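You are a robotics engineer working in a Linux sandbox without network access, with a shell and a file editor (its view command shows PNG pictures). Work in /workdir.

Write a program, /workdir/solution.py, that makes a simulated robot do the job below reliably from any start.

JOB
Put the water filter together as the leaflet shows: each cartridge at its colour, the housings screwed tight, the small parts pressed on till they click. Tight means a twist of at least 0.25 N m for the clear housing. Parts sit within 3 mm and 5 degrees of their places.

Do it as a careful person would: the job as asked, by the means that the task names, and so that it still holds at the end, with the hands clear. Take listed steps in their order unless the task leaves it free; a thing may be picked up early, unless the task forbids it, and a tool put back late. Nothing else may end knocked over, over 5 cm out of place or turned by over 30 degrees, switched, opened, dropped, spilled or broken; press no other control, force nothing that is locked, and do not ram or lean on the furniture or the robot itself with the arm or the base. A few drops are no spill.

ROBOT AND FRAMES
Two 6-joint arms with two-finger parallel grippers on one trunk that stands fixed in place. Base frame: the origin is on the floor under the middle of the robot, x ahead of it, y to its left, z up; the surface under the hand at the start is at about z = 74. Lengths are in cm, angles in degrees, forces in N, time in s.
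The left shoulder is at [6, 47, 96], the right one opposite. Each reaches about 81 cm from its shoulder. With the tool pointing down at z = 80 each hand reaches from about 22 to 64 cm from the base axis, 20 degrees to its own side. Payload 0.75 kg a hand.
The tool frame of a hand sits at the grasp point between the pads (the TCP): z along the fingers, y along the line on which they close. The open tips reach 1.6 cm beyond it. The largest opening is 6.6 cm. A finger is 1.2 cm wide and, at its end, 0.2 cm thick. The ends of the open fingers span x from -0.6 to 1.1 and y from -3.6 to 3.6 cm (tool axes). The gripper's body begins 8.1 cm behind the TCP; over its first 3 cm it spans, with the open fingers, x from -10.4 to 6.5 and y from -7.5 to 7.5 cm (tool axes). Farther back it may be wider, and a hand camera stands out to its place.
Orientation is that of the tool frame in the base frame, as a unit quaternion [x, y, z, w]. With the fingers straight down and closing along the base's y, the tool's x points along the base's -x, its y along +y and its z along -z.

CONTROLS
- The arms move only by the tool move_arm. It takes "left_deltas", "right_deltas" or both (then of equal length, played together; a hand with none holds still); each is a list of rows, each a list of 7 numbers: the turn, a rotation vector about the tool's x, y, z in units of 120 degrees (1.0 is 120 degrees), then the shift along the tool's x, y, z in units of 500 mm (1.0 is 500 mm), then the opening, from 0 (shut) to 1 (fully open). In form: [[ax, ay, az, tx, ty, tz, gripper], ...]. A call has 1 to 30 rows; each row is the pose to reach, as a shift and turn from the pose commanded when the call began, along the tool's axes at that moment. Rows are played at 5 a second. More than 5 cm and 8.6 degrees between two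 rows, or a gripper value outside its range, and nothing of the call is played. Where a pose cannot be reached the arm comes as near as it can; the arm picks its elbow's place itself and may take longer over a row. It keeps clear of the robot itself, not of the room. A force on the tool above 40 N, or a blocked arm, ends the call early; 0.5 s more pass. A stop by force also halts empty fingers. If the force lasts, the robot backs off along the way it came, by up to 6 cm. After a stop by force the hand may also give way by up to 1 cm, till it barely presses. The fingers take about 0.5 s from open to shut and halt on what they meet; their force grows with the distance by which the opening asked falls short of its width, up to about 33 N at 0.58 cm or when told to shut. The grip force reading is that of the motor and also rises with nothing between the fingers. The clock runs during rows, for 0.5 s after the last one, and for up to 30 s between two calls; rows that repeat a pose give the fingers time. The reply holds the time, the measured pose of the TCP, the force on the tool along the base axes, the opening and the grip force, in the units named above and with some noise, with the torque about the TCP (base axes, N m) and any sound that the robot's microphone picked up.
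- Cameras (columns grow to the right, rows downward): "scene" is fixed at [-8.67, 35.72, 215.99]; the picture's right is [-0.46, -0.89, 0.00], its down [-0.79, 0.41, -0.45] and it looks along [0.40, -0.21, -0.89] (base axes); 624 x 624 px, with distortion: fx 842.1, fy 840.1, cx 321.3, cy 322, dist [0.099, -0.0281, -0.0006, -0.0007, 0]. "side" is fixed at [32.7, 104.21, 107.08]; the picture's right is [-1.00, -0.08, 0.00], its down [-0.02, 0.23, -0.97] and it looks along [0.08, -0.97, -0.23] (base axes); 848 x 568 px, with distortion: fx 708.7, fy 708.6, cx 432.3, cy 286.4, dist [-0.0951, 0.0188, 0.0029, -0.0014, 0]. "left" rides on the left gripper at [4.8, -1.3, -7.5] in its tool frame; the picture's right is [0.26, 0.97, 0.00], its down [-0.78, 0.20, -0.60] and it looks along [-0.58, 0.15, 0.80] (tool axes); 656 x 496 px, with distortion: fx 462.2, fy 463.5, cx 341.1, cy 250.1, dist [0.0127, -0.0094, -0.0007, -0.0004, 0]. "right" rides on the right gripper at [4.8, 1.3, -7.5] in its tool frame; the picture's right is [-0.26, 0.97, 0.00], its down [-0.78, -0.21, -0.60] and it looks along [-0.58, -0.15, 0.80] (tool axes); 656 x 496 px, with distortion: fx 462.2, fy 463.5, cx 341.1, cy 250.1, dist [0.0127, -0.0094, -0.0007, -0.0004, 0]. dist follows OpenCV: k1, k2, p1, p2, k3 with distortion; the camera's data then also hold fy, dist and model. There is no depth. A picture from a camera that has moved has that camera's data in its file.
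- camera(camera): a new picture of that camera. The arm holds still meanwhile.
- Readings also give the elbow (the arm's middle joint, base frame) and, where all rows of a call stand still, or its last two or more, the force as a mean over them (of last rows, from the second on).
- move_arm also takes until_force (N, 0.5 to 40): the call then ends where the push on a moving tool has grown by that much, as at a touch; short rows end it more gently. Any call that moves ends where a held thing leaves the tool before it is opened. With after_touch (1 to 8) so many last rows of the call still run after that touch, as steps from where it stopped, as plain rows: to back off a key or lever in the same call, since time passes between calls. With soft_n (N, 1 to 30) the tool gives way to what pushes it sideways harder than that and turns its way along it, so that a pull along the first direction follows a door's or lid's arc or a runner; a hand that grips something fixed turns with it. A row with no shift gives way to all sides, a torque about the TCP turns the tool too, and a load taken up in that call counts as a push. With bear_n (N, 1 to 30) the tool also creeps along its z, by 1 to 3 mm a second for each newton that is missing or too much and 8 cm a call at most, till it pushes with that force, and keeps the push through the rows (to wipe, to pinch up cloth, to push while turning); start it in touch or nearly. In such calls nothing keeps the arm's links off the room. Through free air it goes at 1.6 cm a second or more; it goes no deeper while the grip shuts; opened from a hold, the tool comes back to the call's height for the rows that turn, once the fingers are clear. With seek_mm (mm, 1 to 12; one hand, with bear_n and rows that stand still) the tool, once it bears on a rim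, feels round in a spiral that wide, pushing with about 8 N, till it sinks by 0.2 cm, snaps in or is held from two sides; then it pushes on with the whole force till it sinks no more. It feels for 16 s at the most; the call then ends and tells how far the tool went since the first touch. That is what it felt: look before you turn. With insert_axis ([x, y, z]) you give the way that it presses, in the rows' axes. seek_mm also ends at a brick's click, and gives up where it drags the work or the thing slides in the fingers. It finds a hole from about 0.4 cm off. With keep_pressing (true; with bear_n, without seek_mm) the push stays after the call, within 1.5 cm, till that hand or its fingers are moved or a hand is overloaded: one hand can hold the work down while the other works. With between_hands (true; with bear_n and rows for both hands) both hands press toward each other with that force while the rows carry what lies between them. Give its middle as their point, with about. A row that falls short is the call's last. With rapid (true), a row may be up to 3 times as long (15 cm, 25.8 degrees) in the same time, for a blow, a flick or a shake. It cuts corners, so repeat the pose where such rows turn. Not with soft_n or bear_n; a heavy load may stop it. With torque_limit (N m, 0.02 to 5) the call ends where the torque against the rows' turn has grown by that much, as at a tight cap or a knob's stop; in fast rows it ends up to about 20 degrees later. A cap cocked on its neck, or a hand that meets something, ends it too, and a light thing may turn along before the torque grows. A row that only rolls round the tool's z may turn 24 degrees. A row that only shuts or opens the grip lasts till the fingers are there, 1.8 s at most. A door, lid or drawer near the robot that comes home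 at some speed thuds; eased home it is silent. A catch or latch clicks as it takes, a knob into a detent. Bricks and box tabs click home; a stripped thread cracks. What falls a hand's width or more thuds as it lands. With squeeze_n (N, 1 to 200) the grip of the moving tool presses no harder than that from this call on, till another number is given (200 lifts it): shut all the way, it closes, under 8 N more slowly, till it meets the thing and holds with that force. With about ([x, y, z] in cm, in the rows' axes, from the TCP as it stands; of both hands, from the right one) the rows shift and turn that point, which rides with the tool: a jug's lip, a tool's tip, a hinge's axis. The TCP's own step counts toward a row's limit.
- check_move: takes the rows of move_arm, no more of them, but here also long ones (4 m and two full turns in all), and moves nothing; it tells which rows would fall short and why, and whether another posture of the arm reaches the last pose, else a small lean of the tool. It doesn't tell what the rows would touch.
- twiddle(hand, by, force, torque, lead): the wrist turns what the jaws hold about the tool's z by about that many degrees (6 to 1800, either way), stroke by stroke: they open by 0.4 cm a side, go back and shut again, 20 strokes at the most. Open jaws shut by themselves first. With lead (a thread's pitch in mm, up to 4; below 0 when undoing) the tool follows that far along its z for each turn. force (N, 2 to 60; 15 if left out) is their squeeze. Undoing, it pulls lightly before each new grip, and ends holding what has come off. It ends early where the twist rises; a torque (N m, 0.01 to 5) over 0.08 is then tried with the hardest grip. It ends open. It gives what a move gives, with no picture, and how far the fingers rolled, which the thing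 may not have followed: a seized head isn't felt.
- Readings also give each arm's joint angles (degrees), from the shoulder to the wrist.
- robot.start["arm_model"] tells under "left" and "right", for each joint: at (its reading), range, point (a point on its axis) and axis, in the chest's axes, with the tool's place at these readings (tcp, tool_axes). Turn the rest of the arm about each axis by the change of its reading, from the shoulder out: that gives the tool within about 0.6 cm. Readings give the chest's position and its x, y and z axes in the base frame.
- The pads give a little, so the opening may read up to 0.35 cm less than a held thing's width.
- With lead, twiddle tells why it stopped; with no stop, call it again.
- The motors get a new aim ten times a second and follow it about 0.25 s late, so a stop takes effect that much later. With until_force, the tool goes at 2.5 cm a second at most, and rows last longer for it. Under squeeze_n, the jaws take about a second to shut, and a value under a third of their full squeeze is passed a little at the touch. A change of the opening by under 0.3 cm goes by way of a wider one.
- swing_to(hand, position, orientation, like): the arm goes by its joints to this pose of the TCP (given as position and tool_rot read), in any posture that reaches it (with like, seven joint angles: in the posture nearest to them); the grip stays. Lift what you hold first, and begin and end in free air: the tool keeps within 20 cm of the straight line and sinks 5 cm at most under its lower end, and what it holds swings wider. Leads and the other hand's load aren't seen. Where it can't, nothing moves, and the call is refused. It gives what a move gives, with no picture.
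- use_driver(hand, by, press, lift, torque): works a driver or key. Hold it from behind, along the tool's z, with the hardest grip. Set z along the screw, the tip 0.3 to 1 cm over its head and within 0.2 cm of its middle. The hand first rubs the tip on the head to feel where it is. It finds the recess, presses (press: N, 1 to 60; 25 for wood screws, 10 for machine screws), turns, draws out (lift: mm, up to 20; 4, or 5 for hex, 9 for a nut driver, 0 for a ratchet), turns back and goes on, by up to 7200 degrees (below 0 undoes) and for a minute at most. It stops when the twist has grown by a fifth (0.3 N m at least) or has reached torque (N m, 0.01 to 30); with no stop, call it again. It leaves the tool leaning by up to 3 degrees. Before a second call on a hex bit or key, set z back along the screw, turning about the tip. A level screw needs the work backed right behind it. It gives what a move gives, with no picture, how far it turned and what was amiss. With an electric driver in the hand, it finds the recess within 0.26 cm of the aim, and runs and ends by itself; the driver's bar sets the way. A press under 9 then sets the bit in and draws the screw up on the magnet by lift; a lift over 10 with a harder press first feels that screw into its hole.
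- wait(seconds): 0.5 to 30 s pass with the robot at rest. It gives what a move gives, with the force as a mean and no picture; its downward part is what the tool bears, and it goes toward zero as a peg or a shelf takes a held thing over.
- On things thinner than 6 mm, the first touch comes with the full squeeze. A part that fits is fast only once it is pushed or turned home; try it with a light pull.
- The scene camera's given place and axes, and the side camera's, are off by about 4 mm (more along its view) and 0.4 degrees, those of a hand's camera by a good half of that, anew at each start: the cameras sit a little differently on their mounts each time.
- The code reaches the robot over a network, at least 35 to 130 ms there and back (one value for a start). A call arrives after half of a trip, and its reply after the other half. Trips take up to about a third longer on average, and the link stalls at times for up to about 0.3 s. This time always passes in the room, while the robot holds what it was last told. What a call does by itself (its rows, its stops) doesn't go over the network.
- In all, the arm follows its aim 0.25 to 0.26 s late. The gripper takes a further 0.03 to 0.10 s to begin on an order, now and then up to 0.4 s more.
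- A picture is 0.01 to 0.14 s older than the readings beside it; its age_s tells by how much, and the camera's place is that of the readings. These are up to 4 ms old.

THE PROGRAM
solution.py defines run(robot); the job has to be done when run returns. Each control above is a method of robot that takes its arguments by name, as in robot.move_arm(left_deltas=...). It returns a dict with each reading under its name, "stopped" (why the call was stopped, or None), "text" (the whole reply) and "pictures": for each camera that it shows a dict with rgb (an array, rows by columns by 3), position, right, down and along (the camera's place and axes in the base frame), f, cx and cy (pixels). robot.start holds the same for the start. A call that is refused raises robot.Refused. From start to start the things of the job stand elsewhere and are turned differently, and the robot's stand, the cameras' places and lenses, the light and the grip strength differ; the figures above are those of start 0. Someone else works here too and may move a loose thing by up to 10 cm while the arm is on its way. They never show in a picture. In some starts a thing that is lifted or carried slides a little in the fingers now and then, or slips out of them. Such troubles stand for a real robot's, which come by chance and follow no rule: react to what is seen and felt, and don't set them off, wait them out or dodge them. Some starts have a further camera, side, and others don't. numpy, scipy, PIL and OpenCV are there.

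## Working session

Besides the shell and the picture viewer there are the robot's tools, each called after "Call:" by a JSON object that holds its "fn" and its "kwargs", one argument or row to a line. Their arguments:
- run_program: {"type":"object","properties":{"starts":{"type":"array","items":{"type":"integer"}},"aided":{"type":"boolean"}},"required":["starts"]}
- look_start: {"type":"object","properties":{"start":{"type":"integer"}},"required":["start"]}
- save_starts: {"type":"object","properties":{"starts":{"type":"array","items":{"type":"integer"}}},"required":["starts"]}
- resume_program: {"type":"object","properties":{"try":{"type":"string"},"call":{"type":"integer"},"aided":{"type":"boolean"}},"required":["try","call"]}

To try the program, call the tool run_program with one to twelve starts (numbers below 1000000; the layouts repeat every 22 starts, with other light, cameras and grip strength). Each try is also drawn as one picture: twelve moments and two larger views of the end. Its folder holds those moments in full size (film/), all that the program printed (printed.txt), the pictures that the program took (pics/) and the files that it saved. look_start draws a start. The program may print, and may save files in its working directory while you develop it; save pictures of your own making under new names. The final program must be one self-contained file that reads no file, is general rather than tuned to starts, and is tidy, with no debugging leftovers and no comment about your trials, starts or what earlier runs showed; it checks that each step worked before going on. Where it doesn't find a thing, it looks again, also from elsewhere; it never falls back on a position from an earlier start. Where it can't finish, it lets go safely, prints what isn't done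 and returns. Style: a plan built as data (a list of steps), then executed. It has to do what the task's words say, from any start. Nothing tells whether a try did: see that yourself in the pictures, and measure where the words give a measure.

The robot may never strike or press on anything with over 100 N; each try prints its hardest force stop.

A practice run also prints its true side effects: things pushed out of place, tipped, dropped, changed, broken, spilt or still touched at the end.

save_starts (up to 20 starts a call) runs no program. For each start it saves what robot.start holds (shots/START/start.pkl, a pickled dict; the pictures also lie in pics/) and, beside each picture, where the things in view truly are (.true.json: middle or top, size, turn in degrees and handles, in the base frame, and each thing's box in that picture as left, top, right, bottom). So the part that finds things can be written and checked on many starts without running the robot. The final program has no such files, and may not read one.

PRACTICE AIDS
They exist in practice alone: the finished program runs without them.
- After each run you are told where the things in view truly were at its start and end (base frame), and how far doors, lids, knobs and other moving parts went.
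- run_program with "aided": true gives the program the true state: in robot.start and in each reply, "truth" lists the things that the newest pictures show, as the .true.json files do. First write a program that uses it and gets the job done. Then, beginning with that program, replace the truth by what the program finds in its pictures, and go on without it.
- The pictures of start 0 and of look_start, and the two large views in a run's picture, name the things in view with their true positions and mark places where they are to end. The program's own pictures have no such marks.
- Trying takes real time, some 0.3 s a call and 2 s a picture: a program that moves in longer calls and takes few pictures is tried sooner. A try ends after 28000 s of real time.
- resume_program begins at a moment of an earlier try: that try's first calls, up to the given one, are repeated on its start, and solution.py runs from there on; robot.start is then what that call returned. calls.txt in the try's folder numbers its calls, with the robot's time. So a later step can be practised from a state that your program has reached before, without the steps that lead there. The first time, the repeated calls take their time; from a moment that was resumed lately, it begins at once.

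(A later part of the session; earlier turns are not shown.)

```bash
cd /workdir; cp keep/clean_034.py solution.py; cat src/f_parts.py src/h_room.py
```

```text
# ---------------------------------------------------------------- the filter
# A part's origin is the middle of its underside; the base's is the middle of its top, with x along it.

BASE_SIZE = np.array([35.0, 14.0, 3.6])
SOCKETS = [(-12.0, 2.5), (-3.5, 2.5), (5.0, 2.5)]
PATCH = (-2.4, -4.0)  # a socket's colour patch, from its middle
POSTS = {"elbow": (-15.0, -4.6), "drain cap": (0.8, -4.8), "spout": (13.5, 3.0), "knob": (13.5, -4.0)}
BASE_SHAPE = np.array(
    [upright(0, 1.37, 2.35, 2.0, at) for at in SOCKETS]
    + [upright(0.2, 1.5, 0.48, 0, at, ends=False) for at in SOCKETS]
    + [upright(0, 1.1, radius, 0, at) for at, radius in zip(POSTS.values(), (0.46, 0.39, 0.57, 0.33))])
SWAN_NECK = [(x, 0, z) for x, z in ((0, 3.9), (0, 12.5), (0.4, 13.85), (1.1, 14.5), (2, 14.92), (3, 15.02),
                                    (4.1, 14.97), (5, 14.72), (5.66, 14.3), (6, 13.5), (6, 11.45), (6, 11.4))]
SHAPES = {name: np.array(tubes, float) for name, tubes in {
    "seal": [upright(0, 0.38, 2.93, 2.42)],
    "cartridge": [upright(0, 7.8, 1.95, 0.66)],
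    "end cap": [upright(0, 0.85, 0.55), upright(0.85, 1.15, 1.7), upright(1.15, 2.28, 0.87)],
    "housing": [upright(0, 1.5, 2.87, 2.4), upright(1.5, 9.25, 2.78, ends=False, opaque=False),
                upright(1.5, 9.3, 2.42, opaque=False), upright(9.5, 9.7, 2.32, opaque=False)],
    "drain cap": [*push_fit(1.98, 0.97, 0.42), upright(1.98, 2.16, 0.78)],
    "elbow": [*push_fit(2.79, 1.17, 0.49), upright(2.79, 3.08, 0.9), [1.1, 0, 2.19, 2.4, 0, 2.19, 0.43, 0, 1, 1]],
    "spout": [*push_fit(3.4, 1.8, 0.6), upright(3.4, 3.6, 1.3, ends=False), upright(3.6, 3.8, 0.85, ends=False)]
    + [[*a, *b, 0.39, 0, b == SWAN_NECK[-1], 1] for a, b in itertools.pairwise(SWAN_NECK)],
    "knob": [*push_fit(2.15, 1.46, 0.36), upright(2.15, 2.47, 1.15)],
    "post": [upright(0, 1.1, 0.45)]}.items()}
NOTHING = np.zeros((0, 10))
RACK_HEIGHT, CLUTTER_HEIGHT = 1.6, 11.0

# Colours as ranges of View.hues.
COLOURS = {name: np.array(hues).T for name, hues in {
    "red": [(0.55, 1.4), (-0.45, 0.0), (-1.8, 0.3)],
    "orange": [(0.42, 0.8), (-0.8, -0.36), (-1.4, 0.3)],
    "yellow": [(0.1, 0.45), (-1.8, -0.7), (-1.2, 0.3)],
    "green": [(-0.9, -0.35), (-0.7, -0.2), (-1.7, 0.2)],
    "blue": [(-1.0, -0.28), (0.38, 1.1), (-1.7, 0.3)],
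    "clear": [(-0.4, -0.04), (-0.08, 0.4), (-1.5, -0.3)],
    "black": [(-0.1, 0.17), (-0.26, 0.14), (-2.8, -0.9)],
    "white": [(-0.04, 0.09), (-0.14, 0.06), (-0.7, 0.3)],
    "chrome": [(-0.1, 0.07), (-0.13, 0.12), (-2.5, 0.5)],
    "wood": [(0.15, 0.27), (-0.42, -0.24), (-0.55, 0.1)],
    "brown": [(0.15, 0.36), (-0.24, -0.1), (-2.0, -0.66)]}.items()}
WOOD = np.array([0.83, 0.685, 0.515])  # the table against the white of the base
PARTS = ([("seal", "red")] * 3 + [("cartridge", colour) for colour in ("orange", "black", "white")]
         + [("housing", "clear")] * 3 + [("end cap", "blue")] * 3
         + [("drain cap", "yellow"), ("elbow", "green"), ("knob", "black"), ("spout", "chrome")])
POINTED = ("elbow", "spout")  # the kinds that are not round
FLAT_TOPPED = ("end cap", "housing", "drain cap", "elbow", "knob")  # those that can stand upside down

# For each kind the heights over the base at which it ends, at which it is let go, and of the lip it must clear.
Seat = collections.namedtuple("Seat", "end leave lip")
SEATS = {"seal": Seat(0.0, 0.0, 1.37), "cartridge": Seat(0.0, 0.0, 1.5), "end cap": Seat(6.95, 6.95, 7.8),
         "housing": Seat(0.4, 1.4, 9.25), **dict.fromkeys(POSTS, Seat(0.0, 0.0, 1.1))}
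THREAD_PITCH = 0.33
Step = collections.namedtuple("Step", "kind colour at yaw")


class Part:
    def __init__(self, kind, colour):
        self.kind, self.colour, self.shape = kind, colour, SHAPES[kind]
        self.name = f"{colour} {kind}"
        self.pose = None  # in the room while it is loose and known
        self.seat = self.step = None  # its pose on the base and its step of the plan, once it is fitted
        self.strayed = False  # whether it has been lost and found again since it was last held
        self.missed_at = []  # where it seemed to be but was not
        self.handled = False  # whether it has been in a hand
        self.refusals = 0  # how often it would not go on its seat
        self.snags = 0.0  # added costs of the arms and holds with which there was trouble

    def lose(self):
        self.pose = None
        return Trouble(f"the {self.name} is not where it was")


def resting(shape, R, at, floor):
    """The pose in which a shape with this turn rests on a floor, its middle over a spot."""
    tubes = placed(shape, (np.zeros(3), R))
    slope = norm(unit(tubes[:, 3:6] - tubes[:, :3])[:, :2])
    lowest = (np.minimum(tubes[:, 2], tubes[:, 5]) - tubes[:, 6] * slope).min()
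    return np.r_[np.asarray(at)[:2] - middle(shape, (np.zeros(3), R))[:2], floor - lowest], R


def amiss(kind, pose, aim, shift, turn):
    """Whether a part is farther than this from where it should be; a round one may be spun any way."""
    leaning = np.degrees(np.arccos(min(pose[1][:, 2] @ aim[1][:, 2], 1)))
    return leaning > turn or differ(pose, aim, shift, turn if kind in POINTED else 360)


def upside_down(shape, pose):
    return pose[0] + pose[1][:, 2] * shape[:, 5].max(), pose[1] @ rot_vec([180, 0, 0])


def middle(shape, pose):
    return pose[0] + pose[1][:, 2] * shape[:, 5].max() / 2


# ---------------------------------------------------------------- the room

PLATFORM = [9, 0, 83] + grid((8, 2), (58, 2), (0, 1))  # the top of what the arms stand on


def shell(tubes, step=0.8):
    """Points all over the outside of tubes."""
    points = [np.zeros((0, 3))]
    for tube in tubes:
        a, b, outer = tube[:3], tube[3:6], tube[6]
        ring = outer * circle(unit(b - a), int(4 + 6.3 * outer / step))
        points += [centre + ring for centre in np.linspace(a, b, 2 + int(norm(b - a) / step))]
        points += [end + ring[::2] / 2 for end in (a, b) if not tube[7]]
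    return np.vstack(points)


def patches(spots, least):
    """Those of the spots that lie together with at least so many others."""
    tree = cKDTree(spots)
    patch = connected_components(tree.sparse_distance_matrix(tree, 0.7, output_type="coo_matrix"))[1]
    return spots[np.bincount(patch)[patch] >= least]


def arm_tubes(arm):
    """Tubes that cover an arm in a picture."""
    p, R, points, _ = chain(arm.hand, arm.q + arm.offset)
    gripper = [((0, 0, -23), (0, 0, 0), 4), ((0, -8, -9.5), (0, 8, -9.5), 3.5), ((7, 0, -10), (-12, 0, -12), 3)]
    links = [(points[0] - 20 * UP, points[0], 8), (points[0], points[2], 5), (points[2], points[3], 5)]
    links += [(p + R @ a, p + R @ b, radius) for a, b, radius in gripper]
    return np.array([[*a, *b, radius, 0, 0, 1] for a, b, radius in links])


class Room:
    """What is known of the table: the base, the parts on and round it, and the things that must stay put."""

    def __init__(self, base, leaflet):
        self.base, self.leaflet, self.floor = base, leaflet, base[0][2] - BASE_SIZE[2]
        self.parts = [Part(*kind) for kind in PARTS]
        foot, R, (width, length) = leaflet
        sheet = foot + (grid((width / 2, 1.2), (length / 2, 1.2), (0, 1)) + [0, length / 2, 0]) @ R.T
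        self.fixed = np.vstack([sheet, PLATFORM])
        self.first_sight = None  # the first view from above, and points on the parts in it
        self.changed = table_spots(1.0)  # the spots that are not known to be as they were then

    def loose(self):
        return [part for part in self.parts if part.pose is not None]

    def put(self, part, pose, strayed=False):
        """Notes where a loose part is; what was taken for something tall at that spot was the part itself."""
        part.pose, part.strayed = pose, strayed
        self.fixed = self.fixed[cKDTree(shell(placed(part.shape, pose))[:, :2]).query(self.fixed[:, :2])[0] > 0.7]

    def astray(self, part):
        """Whether a loose part is toppled, or on or against the base."""
        return bool(part.pose[1][2, 2] < 0.999 or beyond_base(self.base, part.pose[0]) < part.shape[:, 6].max())

    def filter_shape(self, without=()):
        """The base with the parts fitted so far, in its own frame."""
        return np.vstack([BASE_SHAPE] + [placed(part.shape, part.seat)
                                         for part in self.parts if part.seat and part not in without])

    def loose_tubes(self, without=()):
        return np.vstack([NOTHING] + [placed(part.shape, part.pose) for part in self.loose() if part not in without])

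    def tubes(self, without=()):
        return np.vstack([placed(self.filter_shape(without), self.base), self.loose_tubes(without)])

    def points(self, without=()):
        """Points on everything that stands on the table; loose parts get a margin."""
        tubes = np.vstack([placed(self.filter_shape(without), self.base),
                           self.loose_tubes(without) + 0.25 * np.eye(10)[6]])
        box = grid(*[(half, half / round(half / 0.9)) for half in BASE_SIZE / 2])
        box = box[(np.abs(box[:, :2]) > BASE_SIZE[:2] / 2 - 0.1).any(1) | (box[:, 2] > BASE_SIZE[2] / 2 - 0.1)]
        return np.vstack([self.fixed, self.base[0] + (box - UP * BASE_SIZE[2] / 2) @ self.base[1].T, shell(tubes)])

    def seat(self, step):
        """The pose on the base in which the part of a step is let go; an end cap goes by its cartridge."""
        under = [part.seat for part in self.parts
                 if step.kind == "end cap" and part.kind == "cartridge" and part.seat and part.step.at == step.at]
        foot = under[0] if under else (np.r_[step.at, 0], np.eye(3))
        return foot[0] + SEATS[step.kind].leave * foot[1][:, 2], rot_z(step.yaw)

    def open_table(self, step, margin):
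        """Spots of the table, less those under the base or the leaflet or within `margin` of them."""
        spots, (foot, R, (width, _)) = table_spots(step, z=self.floor), self.leaflet
        local = (spots - foot) @ R
        covered = (np.abs(local[:, 0]) < width / 2 + margin) & (local[:, 2] < margin)
        return spots[~covered & (beyond_base(self.base, spots) > margin)]

    def note_changes(self, view, covers):
        """Compares a view from above with the first one: a part that has been dropped is where something is new."""
        (first, places), spots = self.first_sight, table_spots(1.0, z=self.floor)
        change = norm(cv2.GaussianBlur(np.log((view.tones + 0.1) / (first.tones + 0.1)), (0, 0), 1))
        same = view.sample(cv2.dilate(change, np.ones((5, 5))), view.project(spots + UP)) < 0.15
        same &= visible(view, spots, covers) & (beyond_base(self.base, spots) > 3)
        self.changed = np.vstack([spots[~same], places])

    def search(self, part, view, witnesses, others, toppled=False):
        """The most likely resting pose of a part and its score: sought in one view, judged also by the others."""
        table = self.open_table(0.35, 0.5)
        floors = [table + UP * RACK_HEIGHT * (part.kind == "seal" and not toppled)]
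        if toppled:
            floors.append(self.base[0] + grid(*[(half, 0.35) for half in BASE_SIZE[:2] / 2], (0, 1)) @ self.base[1].T)
        taken = cKDTree(shell(self.tubes([part]))[:, :2])
        clutter = cKDTree(self.fixed[self.fixed[:, 2] > self.floor + 3, :2])
        others, found = np.vstack([others, self.tubes([part])]), []
        if part.colour == "chrome":
            view = without_known(view, shell(others))
        for spots in floors:
            spots = spots[(reach_to(spots) < 81) & (toppled | (spots[:, 0] > 23) & (np.abs(spots[:, 1]) < 58))]
            if part.handled:
                spots = spots[cKDTree(self.changed[:, :2]).query(spots[:, :2])[0] < 2 + part.shape[:, 5].max() / 3]
            for spot in part.missed_at:
                spots = spots[norm((spots - spot)[:, :2]) > 2.7]
            found += sightings(part, view, spots[taken.query(spots[:, :2])[0] > 0.7], stances(part.kind, toppled))
        judged = [(0.0, None)]
        for score, pose in sorted(found, key=lambda item: -item[0])[:8]:
            share = shown(part, pose, view, others)
            if score < 0.6 * judged[0][0] or self.overlaps(part, pose) or share < 0.2:
                continue
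            score *= share ** (2 if part.colour == "chrome" else 0.5)
            seen = [v for v in witnesses if shown(part, pose, v, others) > 0.45]
            if len(seen) > 1:
                seen = sorted(seen, key=lambda v: norm(v.p - pose[0]))[:5]
                yaws = {"elbow": range(0, 360, 20), "spout": (-15, 0, 15)}.get(part.kind, [0])
                second, better = best_near(part, [(pose[0], rot_z(yaw) @ pose[1]) for yaw in yaws], seen, others, 1.0)
                score, pose = (score + second) / 2, better if second > 0.2 else pose
            elif witnesses:
                score *= 0.65
            judged.append((score * (0.5 if clutter.query(middle(part.shape, pose)[:2])[0] < 0.7 else 1), pose))
            judged.sort(key=lambda item: -item[0])
        return judged[0]

    def presence(self, part, view, covers, least):
        """How much of a loose part's colour a view shows at its place; 1 if less than this share is in sight."""
        others, shifts = np.vstack([covers, self.tubes([part])]), grid((0.6, 0.3), (0.6, 0.3), (0, 1))
        if shown(part, part.pose, view, others) < least:
            return 1.0
        return colour_scores(view, placed(part.shape, part.pose), others, shifts, COLOURS[part.colour]).max()

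    def gone(self, view, covers):
        return [part for part in self.loose() if self.presence(part, view, covers, 0.6) < 0.3]

    def base_has_moved(self, view, covers):
        """Whether the view shows the table where the rim of the base should be."""
        rim = grid((16.5, 0.75), (6, 0.75), (0, 1))
        rim = self.base[0] + rim[(np.abs(rim[:, :2]) > [16.4, 5.9]).any(1)] @ self.base[1].T
        rim = rim[visible(view, rim, np.vstack([covers, self.tubes()]))]
        return int((view.likeness(COLOURS["wood"], view.project(rim)) > 0.5).sum()) > 8 if len(rim) else False

    def overlaps(self, part, pose):
        """Whether the part would share its place with another one."""
        own = placed(part.shape, pose)
        return any(norm((middle(part.shape, pose) - middle(other.shape, other.pose))[:2])
                   < 0.8 * (own[:, 6].max() + other.shape[:, 6].max()) for other in self.loose() if other is not part)

    def map_clutter(self, view, arms, witnesses):
        """Marks what else stands on the table, from a view from above in which tubes cover the arms:
        brown things are low, and other spots where no view shows wood are taken to be tall."""
        spots, solid = self.open_table(0.6, 1.0), self.tubes()
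        solid[:, 6:] = solid[:, 6:] * [1, 0, 0, 0] + [0.6, 0, 0, 1]
        solid[:, 2] -= 0.5
        over_base = spots + (view.p - spots) * BASE_SIZE[2] / (view.p[2] - self.floor)
        spots = spots[visible(view, spots, np.vstack([solid, arms])) & (beyond_base(self.base, over_base) > 0.8)]
        pixels = view.project(spots + 0.7 * UP)
        wood = sum(v.sample(cv2.erode(v.likeness(COLOURS["wood"]) * v.clear, np.ones((3, 3))), v.project(spots)) > 0.5
                   for v in witnesses)
        low = spots[view.likeness(COLOURS["brown"], pixels) > 0.5]
        tall = spots[(view.sample(view.hues, pixels)[:, 0] < 0.07) & (wood < 2)]
        low, tall = patches(low, 40), patches(tall, 4)
        columns = np.unique(tall[:, :2].round(), axis=0) @ np.eye(2, 3) + UP * self.floor
        ribs = shell(self.rack_ribs())
        low[:, 2] += np.where(cKDTree(np.vstack([ribs, PLATFORM])).query(low)[0] < 4, 0.5, 0.95)
        self.fixed = np.vstack([self.fixed, ribs, low]
                               + [columns + UP * z for z in np.linspace(0.5, CLUTTER_HEIGHT, 8)])

    def rack_ribs(self):
        """The ribs on which the seals lie; they run across the row of seals."""
        seals = np.array([part.pose[0] for part in self.loose() if part.kind == "seal"])
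        if len(seals) < 2:
            return NOTHING
        along = np.linalg.svd((seals - seals.mean(0)) * [1, 1, 0])[2][0]
        return np.array([[*middle_ - 3.8 * np.cross(UP, along), *middle_ + 3.8 * np.cross(UP, along), 0.25, 0, 0, 1]
                         for seal in seals for middle_ in seal - 0.25 * UP + np.outer([-1.5, 1.5], along)])
```

```bash
cd /workdir; cat src/k_work.py src/m_job.py
```

```text
# ---------------------------------------------------------------- moving and looking

# The views from which an arm first sees the table: how far out, how far aside, how high and how much rolled.
TOUR = ((34, 0, 98, 0), (38, -25, 110, 15), (50, -20, 96, -20), (54, -10, 101, 5), (56, 8, 96, 25),
        (50, 22, 108, -25), (40, 25, 96, 0), (48, 4, 116, 30), (48, 0, 95, -35))


def parked(hand):
    azimuth = -84 if hand == "left" else 84
    return shoulder(hand) + 27 * heading(azimuth) + 5 * UP, tool_rot(azimuth)


def poses_facing(hand, centre):
    """Poses high above the table from which the hand's camera sees a spot from many sides."""
    side = 1 if hand == "left" else -1
    for out, aside, z, roll in TOUR:
        p = shoulder(hand) + out * heading(bearing(centre - shoulder(hand)) + side * aside)
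        p[2] = z
        d = centre - p
        tilt = np.clip(54 + np.degrees(np.arctan2(d[2], norm(d[:2]) + 7)), 0, 50)
        yield p, tool_rot(bearing(d) - 9 * side, tilt) @ rot_vec(side * roll * np.array([-0.58, 0.15 * side, 0.8]))


def poses_all_round(hand):
    """Poses from which the hand's camera sees the table all round its shoulder."""
    bearings = np.arange(-75, 51, 25) * (1 if hand == "left" else -1)
    return [(shoulder(hand) + out * heading(way) + 5 * UP, tool_rot(way, tilt))
            for out, tilt, ways in ((19, -8, bearings), (36, 0, bearings[::-1])) for way in ways]


class Lookout:
    """Moves the arms clear of things, one at a time, and keeps the picture of the room up to date."""

    def __init__(self, robot):
        self.robot, self.room = robot, None
        self.arms = [Arm(robot, hand) for hand in HANDS]
        self.cameras = {arm: HandCamera(arm) for arm in self.arms}
        self.arm = self.arms[0]  # the one that may be out over the table
        self.measured_by = None  # the arm whose camera last measured the base
        self.part = self.held = None  # the part in the hand, and its pose in the tool frame
        self.scene_shift, self.scene_white = np.zeros(3), None
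        self.doubted = []

    def reach(self, pose):
        q = self.arm.solve(*pose)
        if q is None:
            raise Trouble("a pose is out of reach")
        return q

    def follow(self, path):
        if not self.arm.follow(path, rest=1):
            raise Trouble("the arm was stopped")

    def travel(self, q):
        if np.abs(q - self.arm.q).max() > 1:
            load, self.arm.bias = placed(self.part.shape, self.held) if self.part else NOTHING, np.zeros(6)
            self.follow(route(self.arm, q, self.room.points(), self.room.floor, load))

    def glide(self, pose, step=1.5):
        path = self.arm.line(self.arm.pose, pose, step)
        if path is None:
            raise Trouble("a pose is out of reach")
        self.follow(path)

    def park(self):
        self.travel(self.reach(parked(self.arm.hand)))
        if self.arm.stopped:
            self.arm.swing(*parked(self.arm.hand))

    def use(self, arm):
        if arm is not self.arm or arm.stopped:
            self.park()
            self.arm = arm

    def look(self):
        return self.cameras[self.arm].look()

    def scene(self):
        view = View(self.robot.camera(camera="scene")["pictures"]["scene"])
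        view.p, view.white = view.p + self.scene_shift, self.scene_white or white_of([view])
        return view

    def covers(self):
        """Tubes over the arms and what they hold."""
        load = placed(placed(self.part.shape, self.held), self.arm.pose) if self.part else NOTHING
        return np.vstack([load] + [arm_tubes(arm) for arm in self.arms])

    def tour(self, arm, poses):
        """Pictures from poses high above the table; the arm ends parked."""
        views = []
        arm.set_grip(FULL_OPENING)
        for q in itertools.starmap(arm.solve, poses):
            if q is not None:
                arm.follow(arm.arc(arm.q, q), rest=1)
                views.append(self.cameras[arm].snap())
        arm.follow(arm.arc(arm.q, arm.solve(*parked(arm.hand))))
        arm.swing(*parked(arm.hand))
        return views

    def survey(self):
        """Calibrates the arms and finds all things; gives the cartridges' colours in the order of the sockets."""
        for arm in self.arms:
            arm.swing(*parked(arm.hand))
        scene = self.scene()
        self.scene_white = tuple(scene.white)
        guess = fit_base(BASE_SHAPE, find_base(scene), [scene], NOTHING, 1.8, 0.01)[0]
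        tours = [self.tour(arm, poses_facing(arm.hand, guess[0] + [6, 0, -2])) for arm in self.arms]
        spots, miss = calibrate(list(self.cameras.values()), tours)
        for camera, tour in zip(self.cameras.values(), tours):
            camera.white = white_of(tour)
            for view in tour:
                view.white = camera.white
        views, scene = tours[0][::2] + tours[1][::2], self.scene()
        guess = fit_base(BASE_SHAPE, find_base(scene), [scene], NOTHING, 1.8, 0.01)[0]
        base, share = fit_base(BASE_SHAPE, [guess], views, NOTHING, 1.8, 0.5)
        note('survey', miss, share, base[0], bearing(base[1][:, 0]), [arm.offset for arm in self.arms])
        if miss > 1 or share < 0.4:
            raise Trouble("the base is not found")
        self.scene_shift = self.scene_shift + base[0] - guess[0]
        scene.p = scene.p + base[0] - guess[0]
        self.room = Room(base, find_leaflet(spots, base))
        self.find_parts(scene, views, [False])
        self.room.map_clutter(scene, self.covers(), views)
        self.room.first_sight = scene, shell(self.room.loose_tubes())
        return read_patches(base, views)

    def missing(self):
        return [part for part in self.room.parts if part.pose is None and not part.seat and part is not self.part]

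    def find_parts(self, view, witnesses, ways):
        """Seeks the parts whose places are not known: standing, or also toppled."""
        for part in self.missing():
            score, pose = max((self.room.search(part, view, witnesses, self.covers(), toppled) for toppled in ways),
                              key=lambda found: found[0])
            note('found', part.name, score, pose and (pose[0], pose[1][:, 2], bearing(pose[1][:, 0])))
            if score > 0.16 + 0.12 * len(part.missed_at):
                self.room.put(part, pose, strayed=any(ways))

    def look_again(self):
        """Parks, and seeks the base if it has been moved and the parts whose places are not known."""
        self.park()
        scene, room = self.scene(), self.room
        if room.base_has_moved(scene, self.covers()):
            others = np.vstack([self.covers(), room.loose_tubes()])
            guess = min(find_base(scene), key=lambda pose: norm(turn_of(pose[1] @ room.base[1].T)))
            guesses = [(np.r_[guess[0][:2], room.base[0][2]], guess[1]), room.base]
            room.base = fit_base(room.filter_shape(), guesses, [scene], others, 1.8, 0.01)[0]
            self.measured_by = None
        for part in room.gone(scene, self.covers()):
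            part.pose = None
        room.note_changes(scene, self.covers())
        self.find_parts(scene, [], [False, True])

    def look_round(self, part):
        """Seeks a part with the hands' cameras: round the base, and then all round each shoulder."""
        best = (0.0, None)
        for arm, poses in ([(arm, poses_facing(arm.hand, self.room.base[0] * [0.8, 1, 1])) for arm in self.arms]
                           + [(arm, poses_all_round(arm.hand)) for arm in self.arms]):
            if best[0] < 0.42:
                self.use(arm)
                self.park()
                views = self.tour(arm, poses)
                for view in views:
                    self.cameras[arm].place(view)
                covers = np.vstack([arm_tubes(other) for other in self.arms if other is not arm])
                for view, toppled in itertools.product(views, (False, True)):
                    witnesses = [other for other in views if other is not view]
                    best = max(best, self.room.search(part, view, witnesses, covers, toppled), key=lambda f: f[0])
                note('sought', part.name, best[0], best[1] and (best[1][0], best[1][1][:, 2]))
        if best[0] < 0.16:
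            part.missed_at = []
            raise Trouble(f"the {part.name} is not found")
        self.room.put(part, best[1], strayed=True)

    def watch(self):
        """Checks from above that nothing has been moved."""
        scene = self.scene()
        moved = self.room.gone(scene, self.covers()) + ["base"] * self.room.base_has_moved(scene, self.covers())
        moved = [thing for thing in moved if thing not in self.doubted]
        self.doubted += moved
        for part in self.room.loose():
            if part in moved:
                part.pose = None
        if moved:
            raise Trouble("something has been moved")

    def observe(self, tubes, others, count):
        """Pictures of the tubes from one or two sides."""
        views, mount = [], self.cameras[self.arm].mount
        self.arm.grip = 1.0
        for q in viewpoints(self.arm, mount, skin(tubes), self.room, others, count):
            self.travel(q)
            if self.arm.opening < FULL_OPENING - 0.2:
                self.arm.set_grip(FULL_OPENING)
            views.append(self.look())
        return views

    def inspect(self, kind, seat, *unsure):
        """Looks at a seat from two sides and measures the base anew, by all but the unsure parts on it."""
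        room = self.room
        tubes = placed(SHAPES[kind], within(room.base, seat))
        views = self.observe(tubes, room.tubes(unsure), 2)
        others = np.vstack([room.loose_tubes()] + [tubes] * len(unsure))
        base, share = room.base, 0.0
        for wide in (0.5, 2.0, 4.0):
            if share < (0.5 if wide < 4 else 0.4):
                base, share = max((base, share), fit_base(room.filter_shape(unsure), [room.base], views, others,
                                                          wide, 0.1), key=lambda fit: fit[1])
        note('base', base[0] - room.base[0], bearing(base[1][:, 0]) - bearing(room.base[1][:, 0]), share)
        if share < 0.34:
            raise Trouble("the base is not where it was")
        room.base, self.measured_by = base, self.arm
        return views

    def locate(self, part, views, wide, least=0.3):
        """Measures a loose part anew and tells if it is there; the last of the views must show it too."""
        others, (p, R) = self.room.tubes([part]), part.pose
        astray = self.room.astray(part)
        yaws = np.arange(-3, 4) * 5 * wide if R[2, 2] < 0.85 or part.kind in POINTED else [0]
        guesses = [(p, rot_z(yaw) @ R) for yaw in yaws]
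        if astray and R[2, 2] > 0.999 and wide > 1:
            guesses += [(p + rise * UP, rot_vec(lean * heading(way)) @ R)
                        for rise, lean in ((0.7, 16), (1.2, 0)) for way in range(0, 360, 45 if lean else 360)]
        spread = [0.3, 0.3, 0.04 + 0.1 * (len(views) > 1) + 0.2 * astray, *[0.01 + 3 * astray] * 2, len(yaws) - 0.99]
        found = sorted((best_near(part, [guess], views, others, wide) for guess in guesses), key=lambda item: -item[0])
        starts = [pose for _, pose in found[:3]]
        if part.strayed and part.kind in FLAT_TOPPED and abs(R[2, 2]) > 0.85 and wide > 1:
            starts.append(best_near(part, [upside_down(part.shape, starts[0])], views, others, 0.7)[1])
        pose, share = max((fit_part(part, pose, views, others, spread, (10, 6, 4, 3, 2)) for pose in starts),
                          key=lambda fit: fit[1])
        if share < (0.62 if astray else 0.45) and len(views) > 1 and wide > 1:
            slanted = any_slant(part, middle(part.shape, pose), views, others)
            note('any slant', share, slanted[1])
            pose, share = slanted if slanted[1] > share + 0.05 else (pose, share)
        score = best_near(part, [pose], views[-1:], others, 0.15)[0]
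        note('locate', part.name, pose[0] - p, turn_of(pose[1] @ R.T), share, score, shown(part, pose, views[-1], others))
        shot(views[-1], [placed(part.shape, pose)], 'locate')
        if share < least or score < 0.15 and shown(part, pose, views[-1], others) > 0.2:
            return False
        part.pose = pose
        return True

    def examine(self, part):
        """Pictures by which a loose part is measured anew: from two sides, unless one leaves no doubt."""
        tubes, others = placed(part.shape, part.pose), self.room.tubes([part])
        plain = not (part.strayed or part.kind in POINTED or self.room.astray(part))
        for count, least in [(1, 0.4)] * plain + [(2, 0.3)]:
            views = self.observe(tubes, others, count)
            if self.locate(part, views, 1.5, least):
                return views
        part.missed_at.append(middle(part.shape, part.pose))
        raise part.lose()


# ---------------------------------------------------------------- the job

def make_plan(room, colours):
    """The leaflet's steps in its order; within a step the sockets that are hardest to reach come first."""
    sockets = sorted(SOCKETS, key=lambda at: -reach_to(room.base[0] + room.base[1] @ [*at, 0]))
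    return ([Step("seal", "red", at, 0) for at in sockets]
            + [Step("cartridge", colours[SOCKETS.index(at)], at, 0) for at in sockets]
            + [Step("end cap", "blue", at, 0) for at in sockets]
            + [Step("housing", "clear", at, 0) for at in sockets]
            + [Step("elbow", "green", POSTS["elbow"], 180), Step("drain cap", "yellow", POSTS["drain cap"], 0),
               Step("knob", "black", POSTS["knob"], 0), Step("spout", "chrome", POSTS["spout"], 0)])


def shut_in(arms, room, plan):
    """The steps whose posts no hand could reach once the parts before them are on, wherever the base were slid."""
    room, found = copy.deepcopy(room), []
    for step in plan:
        if step.kind in POSTS and seat_cost(arms, room, step) == np.inf:
            found += [step] * bool(Pull(arms, room, [wrist_need(arms, room, step)]).missed > 3)
        part = next(part for part in room.parts if (part.kind, part.colour) == step[:2] and not part.seat)
        part.pose, part.step, part.seat = None, step, (np.r_[step.at, SEATS[step.kind].end], rot_z(step.yaw))
    return found


def persist(fitter, action, tries=12):
    """Runs an action, and again after each trouble."""
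    fitter.doubted = []
    for attempt in range(tries):
        try:
            if attempt and fitter.room:
                fitter.recover()
            return action()
        except (Trouble, fitter.robot.Refused, ValueError) as trouble:
            print(f"Trying again: {trouble}.")
            note('TROUBLE', trouble)
    raise Trouble("it failed too often")


def run(robot):
    fitter, plan = Fitter(robot), []
    try:
        colours = persist(fitter, fitter.survey, 3)
        plan = make_plan(fitter.room, colours)
        persist(fitter, fitter.draw_base_near)
        early = shut_in(fitter.arms, fitter.room, plan)
        for step in early:
            print(f"The {step.kind} goes on early: the housings will shut its post in.")
        plan = early + [step for step in plan if step not in early]
        while plan:
            persist(fitter, functools.partial(fitter.fit, plan[0]))
            plan.pop(0)
        persist(fitter, fitter.park)
    except Trouble as trouble:
        print(f"Giving up: {trouble}. Not done:", ", ".join(f"{step.colour} {step.kind}" for step in plan) or "all")
        if fitter.room:
            with contextlib.suppress(Trouble):
                persist(fitter, fitter.leave_off, 4)
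```

```bash
cd /workdir; cat src/l_fit.py
```

```text
# ---------------------------------------------------------------- handling parts

# The offsets at which a part is offered to its seat, one after the other.
PECKS = [np.zeros(3)] + [radius * heading(137.5 * k) for k, radius in enumerate(np.linspace(0.08, 0.3, 13))]
# A seal goes over its socket far side first: how far ahead, how high and how much it leans.
SEAL_PATH = ((0.3, 2.2, 7), (0.3, 1.5, 7), (0.1, 1.25, 7), (-0.08, 1.0, 7), (0, 0.6, 4), (0, 0.15, 0))
TIGHT = 0.33  # N m


class Fitter(Lookout):
    """Takes parts, carries them and fits them."""

    def __init__(self, robot):
        super().__init__(robot)
        self.journey = None

    def look_in_hand(self, clear=True):
        """Measures how the part lies in the fingers and tells if it has slid.
        In clear air a doubtful picture is backed by one from higher up."""
        views, part, before, hold = [self.look()], self.part, self.held, self.journey.hold
        if self.arm.opening < hold.width - 0.7:
            raise Trouble(f"the {part.name} has left the hand")
        self.held, share = held_pose(part, before, hold.pad, views)
        if clear and (share < 0.35 or differ(before, self.held, 0.6, 9)):
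            self.follow(self.arm.arc(self.arm.q, raised(self.arm, self.arm.q, self.arm.pose[0][2] + 2)))
            views.append(self.look())
            self.held, share = held_pose(part, before, hold.pad, views)
        note('in hand', self.held[0] - before[0], turn_of(self.held[1] @ before[1].T), share, len(views))
        shot(views[-1], [placed(placed(part.shape, self.held), views[-1].tool)], 'held')
        return differ(before, self.held, 0.5, 4)

    def pick(self, journey):
        """Looks at the part and takes it, unless it lies otherwise than the journey supposed."""
        part, arm = journey.part, journey.arm
        note('pick', part.name, part.pose[0], arm.hand, journey.hold.height, journey.hold.tilt, SPINS[journey.spin], journey.cost, journey.straight)
        self.journey = journey
        if journey.cost == np.inf:
            self.use(min(self.arms, key=lambda near: norm(shoulder(near.hand) - part.pose[0])))
            self.examine(part)
            raise Trouble(f"no hand can bring the {part.name} there")
        self.use(arm)
        if journey.straight and self.measured_by is not arm:
            self.inspect(part.kind, self.room.seat(journey.step))
        views = self.examine(part)
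        self.watch()
        seat = journey.step and within(self.room.base, self.room.seat(journey.step))
        if seat and part.kind in ("seal", "cartridge", "end cap") and not amiss(part.kind, part.pose, seat, 0.2, 3):
            part.pose, part.step, part.seat = None, journey.step, self.room.seat(journey.step)
            return
        if journey.spoilt() or not self.close_on(journey, views):
            return
        if seat and part.kind in POSTS and not differ(within(arm.pose, self.held), seat, 0.35, 15):
            self.glide(self.over(seat, 0), 0.25)
            if self.press_home(seat, 0.0):
                return self.leave_seated(journey.step)
        if beyond_base(self.room.base, journey.start[0]) < 0:
            self.measured_by = None
        self.lift()

    def lift(self):
        """Lifts the part that has just been gripped; one that sticks is let go, lest it drag the base along."""
        part, (p, R) = self.part, self.arm.pose
        self.glide((p + self.journey.rise * UP, R), 1.0)
        if self.arm.pose[0][2] < p[2] + 0.8:
            part.pose = within(self.arm.pose, self.held)
            self.back_off(self.journey.hold.opening(TO_PICK))
            raise Trouble(f"the {part.name} does not come up")
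        self.look_in_hand()

    def close_on(self, journey, views):
        """Brings the fingers round the part, which the views show, and closes them, unless the journey is spoilt."""
        part, hold, arm = journey.part, journey.hold, journey.arm
        arm.set_grip(hold.opening(TO_PICK))
        self.travel(self.reach(journey.grasp(4)))
        if not self.locate(part, views + [self.look()], 0.5):
            raise part.lose()
        if journey.spoilt():
            return False
        self.glide(journey.grasp(3))
        self.glide(journey.grasp(), 0.7)
        note('come to grasp', *arm.error(*journey.grasp()))
        if differ(arm.pose, journey.grasp(), 1.1, 4):
            raise Trouble(f"the fingers do not get round the {part.name}")
        arm.settle(*journey.grasp(), 0.15, 0.12, 2)
        if heights(*journey.grasp(), FULL_OPENING)[0] < self.room.floor + 0.05:
            arm.press(self.reach(journey.grasp()), 1.5)
        presence = self.room.presence(part, self.look(), NOTHING, 0.15)
        note('at grasp', *arm.error(*journey.grasp()), arm.force, presence)
        if presence < 0.12:
            raise part.lose()
        arm.heard = ""
        arm.set_grip(0, squeeze_n=200)
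        note('closed', arm.opening, hold.width, *arm.error(*journey.grasp()))
        if not -0.55 < arm.opening - hold.width < 0.3:
            raise Trouble(f"the fingers did not close well on the {part.name}")
        p, R = relative(arm.pose, part.pose)
        self.part, part.pose, part.missed_at, part.handled = part, None, [], True
        self.held = p - [0, (p + hold.height * R[:, 2])[1], 0], R
        return True

    def over(self, pose, height, offset=0.0):
        """The tool's pose that holds the part this far above a pose."""
        return self.journey.hold.letting_go(tool_for((pose[0] + height * UP + offset, pose[1]), self.held), pose)

    def height_over(self, pose):
        return within(self.arm.pose, self.held)[0][2] - pose[0][2]

    def back_off(self, opening, force=0.0):
        """Opens the fingers, still pressing down with this force, and draws them back."""
        self.arm.relax(force)
        self.arm.set_grip(opening)
        self.part, (p, R) = None, self.arm.pose
        self.glide((p - 4 * R[:, 2], R), 1.0)

    def leave_seated(self, step):
        self.part.step, self.part.seat = step, self.room.seat(step)
        self.back_off(self.journey.hold.opening(TO_LEAVE), 2.5 * (step.kind in POSTS))

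    def set_down(self, pose):
        self.glide(self.over(pose, 0.7), 1.0)
        self.arm.settle(*self.over(pose, 0.7), 0.3, 0.2, 2)
        self.glide(self.over(pose, 0), 0.25)
        self.arm.press(self.reach(self.over(pose, 0)), 1.5)
        note('set down', within(self.arm.pose, self.held)[0] - pose[0], self.arm.force)
        self.room.put(self.part, (np.r_[within(self.arm.pose, self.held)[0][:2], pose[0][2]], pose[1]))
        self.back_off(self.journey.hold.opening(TO_LEAVE))

    def offer_seal(self, pose, offset):
        """Hooks the seal over its socket with the far side first, or with another side if that strains the arm."""
        def hooking(side):
            R = self.over(pose, 0)[1]
            ahead = rot_z(side) @ unit((R[:, 2] - R[:, 0]) * [1, 1, 0])
            path = [self.over((pose[0] + forth * ahead, rot_vec(lean * np.cross(UP, ahead)) @ pose[1]), height, offset)
                    for forth, height, lean in SEAL_PATH]
            q = np.array([inverse(self.arm.hand, *tool) for tool in path]) - self.arm.offset
            return strain(q).max() + 4 * (side != 0) + 2 * abs(np.sin(np.radians(side))), side, path

        _, side, path = min(map(hooking, range(0, 360, 30)))
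        self.glide(path[0], 0.5)
        self.arm.settle(*path[0], 0.05, 0.15)
        for tool in path[1:]:
            self.glide(tool, 0.2)
        self.look_in_hand(clear=False)
        p, R = within(self.arm.pose, self.held)
        note('seal at', p - pose[0], R[:, 2], self.arm.force, side)
        return p[2] - pose[0][2] + SHAPES["seal"][0, 7] * norm(R[:2, 2]) < 1.25

    def offer(self, pose, offset):
        """Lowers the part on to its seat, this far off its middle; tells if it went home."""
        kind, arm = self.part.kind, self.arm
        lip, arm.heard = SEATS[kind].lip - SEATS[kind].leave, ""
        self.glide(self.over(pose, lip + 0.6, offset), 0.5)
        arm.settle(*self.over(pose, lip + 0.6, offset), 0.05, 0.15)
        self.glide(self.over(pose, lip - 0.75, offset), 0.25)
        note('offer', offset, within(arm.pose, self.held)[0] - pose[0], lip, arm.force)
        if self.height_over(pose) > lip - 0.3:
            return False
        if lip > 2:
            self.glide(self.over(pose, 0.8, offset), 0.8)
            arm.settle(*self.over(pose, 0.8, offset), 0.07, 0.2, 2)
        self.glide(self.over(pose, 0, offset), 0.25)
        return self.press_home(pose, offset)

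    def press_home(self, pose, offset):
        """Presses the part down on its seat, a small part till it clicks; tells if it is home."""
        kind, arm = self.part.kind, self.arm
        for force in (4, 8, 12, 16) if kind in POSTS else (2,) if kind == "housing" else (6,):
            arm.press(self.reach(self.over(pose, 0, offset)), force)
            note('press', force, within(arm.pose, self.held)[0] - pose[0], arm.force, arm.heard)
            if arm.clicked():
                return True
            if norm((within(arm.pose, self.held)[0] - pose[0] - offset)[:2]) > 0.45:
                break
        self.look_in_hand(clear=False)
        note('home?', within(arm.pose, self.held)[0] - pose[0], within(arm.pose, self.held)[1][:, 2])
        return kind not in POSTS and not differ(within(arm.pose, self.held), pose, 0.45, 8)

    def insert(self, step, pose):
        """Offers the part to its seat till it goes home or slides in the fingers."""
        part, seal = self.part, step.kind == "seal"
        for offset in PECKS[:4] if seal else PECKS:
            if (self.offer_seal if seal else self.offer)(pose, offset * (1.8 if part.refusals % 2 else 1)):
                return self.leave_seated(step)
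            self.arm.relax()
            self.glide(self.over(pose, rise_from(step.kind)), 0.7)
            if self.look_in_hand():
                return
        self.measured_by, part.refusals = None, part.refusals + 1
        raise Trouble(f"the {part.name} does not go on")

    def measure_seated(self, part):
        """The pose on the base in which the hand's camera shows a part that has been put on its seat."""
        room, (p, R), seat = self.room, part.seat, SEATS[part.kind]
        views = self.inspect(part.kind, part.seat, part)
        others = room.tubes([part])
        heights_ = np.arange(seat.end, min(seat.lip, seat.leave + 1.5) + 0.2, 0.3)
        guesses = [(np.r_[p[:2], z], R) for z in (heights_[:1] if part.kind in POSTS else heights_)]
        if part.kind == "seal":
            guesses += [(np.r_[p[:2], 0.7], rot_vec(14 * heading(way))) for way in range(0, 360, 45)]
        spread = [0.15, 0.15, 0.2, *[3 if part.kind == "seal" else 0.01 if part.kind in POSTS else 0.6] * 2,
                  5 if part.kind in POINTED else 0.01]
        fits = [fit_part(part, within(room.base, guess), views, others, spread, (7, 4, 3, 2)) for guess in guesses]
        pose, share = max(fits, key=lambda fit: fit[1])
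        if share < 0.4:
            pose, share = max((pose, share), any_slant(part, middle(part.shape, pose), views, others),
                              key=lambda fit: fit[1])
            note('any slant', share)
        score = best_near(part, [pose], views, others, 0.15)[0]
        note('seated', part.name, relative(room.base, pose)[0] - [*part.step.at, seat.end], turn_of(relative(room.base, pose)[1] @ R.T), share, score)
        [shot(view, [placed(part.shape, pose)], 'seated') for view in views]
        if share < 0.34 or score < 0.15:
            part.seat = None
            raise Trouble(f"the {part.name} is not on its seat")
        return relative(room.base, pose)

    def check(self, part):
        """Makes sure that the part is where it is to end; if not, it counts as loose again."""
        p, R = self.room.seat(part.step)
        aim = p + (SEATS[part.kind].end - SEATS[part.kind].leave) * UP, R
        found = self.measure_seated(part)
        if amiss(part.kind, found, aim, 0.28, 4.0) or part.kind in POSTS and not self.journey.arm.clicked():
            part.seat, part.pose = None, within(self.room.base, found)
            raise Trouble(f"the {part.name} sits amiss")
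        part.seat = found if part.kind == "cartridge" else aim

    def turn(self, part, force):
        """Turns a housing by strokes, for about a turn; tells if it came tight."""
        centre = within(self.room.base, part.seat)[0]
        arm, hold, first, last = turning_range(self.arms, self.room, (centre, np.eye(3)), self.room.points())
        self.use(arm)
        if self.measured_by is not arm:
            self.inspect(part.kind, part.seat, part)
        centre = within(self.room.base, (np.r_[part.step.at, part.seat[0][2]], np.eye(3)))[0] + hold.height * UP

        def tool(azimuth, back=0.0):
            R = tool_rot(azimuth, hold.tilt)
            return centre - R @ (hold.pad + [0, 0, back]), R

        def azimuth():
            return first + wrap(bearing(arm.pose[1][:, 1]) - 90 - first)

        def sweep(end, push=0, **options):
            marks = np.linspace(azimuth(), end, 2 + int(abs(end - azimuth()) / 6))[1:]
            return arm.follow([self.reach(tool(mark)) for mark in marks], 1, -push * UP, **options)

        def centred():
            p, R = arm.pose
            return centre + 0.6 * R[:, 1] * [1, 1, 0] * (R[:, 1] @ (p + R @ hold.pad - centre))

        self.travel(self.reach(tool(first, 4)))
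        self.glide(tool(first), 0.7)
        turned = stops = 0
        while True:
            arm.set_grip(0, squeeze_n=200)
            if abs(arm.opening - hold.width) > 0.55:
                raise Trouble("the fingers did not close well on the housing")
            centre = centred()
            free = sweep(last, force, torque_limit=TIGHT)
            stroke = first - azimuth()
            note('stroke', free, round(stroke), arm.pose[0] + arm.pose[1] @ hold.pad - centre, centre, arm.force, arm.torque, arm.opening)
            stops = 0 if free else stops + 1 if stroke < 18 else 1
            turned += max(stroke, 15)
            centre = centred() - THREAD_PITCH * stroke / 360 * UP
            if stops == 2 or turned > 380 and not stops:
                break
            arm.relax()
            arm.set_grip(FULL_OPENING)
            sweep(first)
        self.back_off(FULL_OPENING)
        return stops == 2

    def tighten(self, part):
        """Screws a housing down till the twist stops the wrist, or till the fingers slip on it."""
        seat, tight, before = SEATS[part.kind], False, np.inf
        for _ in range(8):
            found = self.measure_seated(part)
            height = found[0][2]
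            askew = norm(found[0][:2] - part.step.at) > 0.5 or found[1][2, 2] < 0.995
            if askew or height > max(seat.leave, before) - 0.12:
                part.seat, part.pose = None, within(self.room.base, found)
                raise Trouble("the housing has not caught its thread")
            part.seat = np.r_[part.step.at, height], np.eye(3)
            if height < seat.end + 0.15 and (tight or before < seat.end + 0.15):
                return
            tight, before = self.turn(part, 5 if height > seat.leave - 0.15 else 2), height
        raise Trouble("the housing does not come tight")

    def carry(self, step=None):
        """Takes the held part to its next stop and leaves it there, unless it slides on the way."""
        pose, final = self.journey.next_stop(self.held, step is not None and self.measured_by is self.arm)
        rise = rise_from(self.part.kind) if final else LIFT
        higher = self.over(pose, rise + 1)
        self.travel(self.reach(higher if self.arm.solve(*higher) is not None else self.over(pose, rise)))
        self.watch()
        if self.look_in_hand():
            return
        if final:
            self.insert(step, pose)
        else:
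            self.part.snags = self.part.snags + self.journey.snag * self.journey.straight
            self.set_down(pose)

    def fit(self, step):
        """Carries out a step of the plan, from wherever it has got to."""
        for _ in range(16):
            fitted = [part for part in self.room.parts if part.seat and part.step == step]
            if fitted:
                return (self.tighten if step.kind == "housing" else self.check)(fitted[0])
            if self.part:
                self.carry(step)
                continue
            parts = [part for part in self.room.loose() if (part.kind, part.colour) == (step.kind, step.colour)]
            if not parts:
                self.look_round(next(part for part in self.missing() if (part.kind, part.colour) == step[:2]))
                continue
            on_base = [part for part in parts if beyond_base(self.room.base, part.pose[0]) < 0]
            if step.kind in POSTS and not on_base:
                self.draw_base_near(step, parts[0])
            self.pick(choose_journey(self.arms, self.room, on_base or parts, step))
        raise Trouble("the part does not get to its seat")

    def draw_base_near(self, step=None, fitting=None):
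        """Slides the base over the table if a seat is out of easy reach; with a step, if that of its part is."""
        room = self.room
        for pulls in range(20):
            if self.part:
                self.carry()
                continue
            if step is None:
                needs = ALL_SEATS
                if too_far(needs, flat(room.base[0]), flat(room.base[1][:, 0])) < (0.8 if pulls else 1.8):
                    return
            elif seat_cost(self.arms, room, step, fitting.snags) < 10:
                return
            else:
                needs = [wrist_need(self.arms, room, step)]
            pull = Pull(self.arms, room, needs)
            note('too far', too_far(needs, flat(room.base[0]), flat(room.base[1][:, 0])), pull.missed, pull.arm.hand, pull.post, pull.hold.tilt, pull.length * pull.way)
            if not pull.length:
                return
            blocking = [part for part in room.loose() if self.blocks(part, pull)]
            if blocking:
                self.pick(Journey(self.arms, room, blocking[0]))
            else:
                self.draw_base(pull)

    def draw_base(self, pull):
        arm, room, post = pull.arm, self.room, (np.r_[pull.post, 0], np.eye(3))
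        self.use(arm)
        if self.measured_by is not arm:
            self.inspect("post", post)
        arm.set_grip(pull.hold.opening(TO_PICK))
        self.travel(self.reach(pull.tool(room.base, 4)))
        self.watch()
        p, R = pull.tool(room.base)
        self.glide((p + 0.4 * UP, R), 0.7)
        arm.settle(p + 0.4 * UP, R, 0.1, 0.2, 2)
        arm.press(self.reach((p, R)), 2)
        arm.set_grip(0, squeeze_n=200)
        done = 0
        for lead in np.arange(0.3, pull.length + 4, 0.6):
            q = arm.solve(p + lead * pull.way, R)
            if q is None or arm.stopped or arm.opening < 0.4 or done > pull.length - 0.3:
                break
            arm.follow([q], 1, min(5 + 5 * lead, 12) * pull.way - 3 * UP)
            done = (arm.pose[0] - p) @ pull.way
            note('pull', lead, *arm.error(p + done * pull.way, R), done, arm.force, arm.opening)
        room.base, self.measured_by = pull.bases[int(np.clip(round(done), 0, pull.length))], None
        self.back_off(pull.hold.opening(TO_PICK))
        self.inspect("post", post)

    def blocks(self, part, pull):
        """Whether a loose part is in the way of a pull on the base."""
        points = shell(placed(part.shape, part.pose))
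        gaps = [beyond_base(base, points).min() for base in pull.bases]
        postures = [pull.arm.solve(*pull.tool(base, back)) for base in pull.bases for back in (0, 4)]
        return min(gaps[1:]) < min(1.5, gaps[0]) or any(
            clearance(pull.arm, q, points, 0, 3.5, NOTHING) < 1 for q in postures if q is not None)

    def get_clear(self):
        """Draws the hand back from what it touches."""
        arm, (p, R) = self.arm, self.arm.pose
        arm.bias = np.zeros(6)
        if self.part and arm.opening < self.journey.hold.width - 0.7:
            step, above = self.journey.step, relative(self.room.base, within(arm.pose, self.held))[0]
            if step and norm(above[:2] - step.at) < 6:
                self.part.step, self.part.seat = step, self.room.seat(step)
            self.part = None
        arm.relax()
        if not self.part:
            arm.set_grip(max(arm.grip * FULL_OPENING, arm.opening + TO_LEAVE))
        away = rise_from(self.part.kind) * UP if self.part else -4 * R[:, 2]
        arm.follow(arm.line((p, R), (p + away, R), 1.0) or [arm.q])

    def recover(self):
        if self.journey:
            self.journey.part.snags = self.journey.part.snags + self.journey.snag
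        self.get_clear()
        self.look_again()

    def leave_off(self):
        """Puts down what the hand holds and parks."""
        self.get_clear()
        for _ in range(4):
            if not self.part:
                return self.park()
            self.carry()
        raise Trouble("the part does not get to the table")
```

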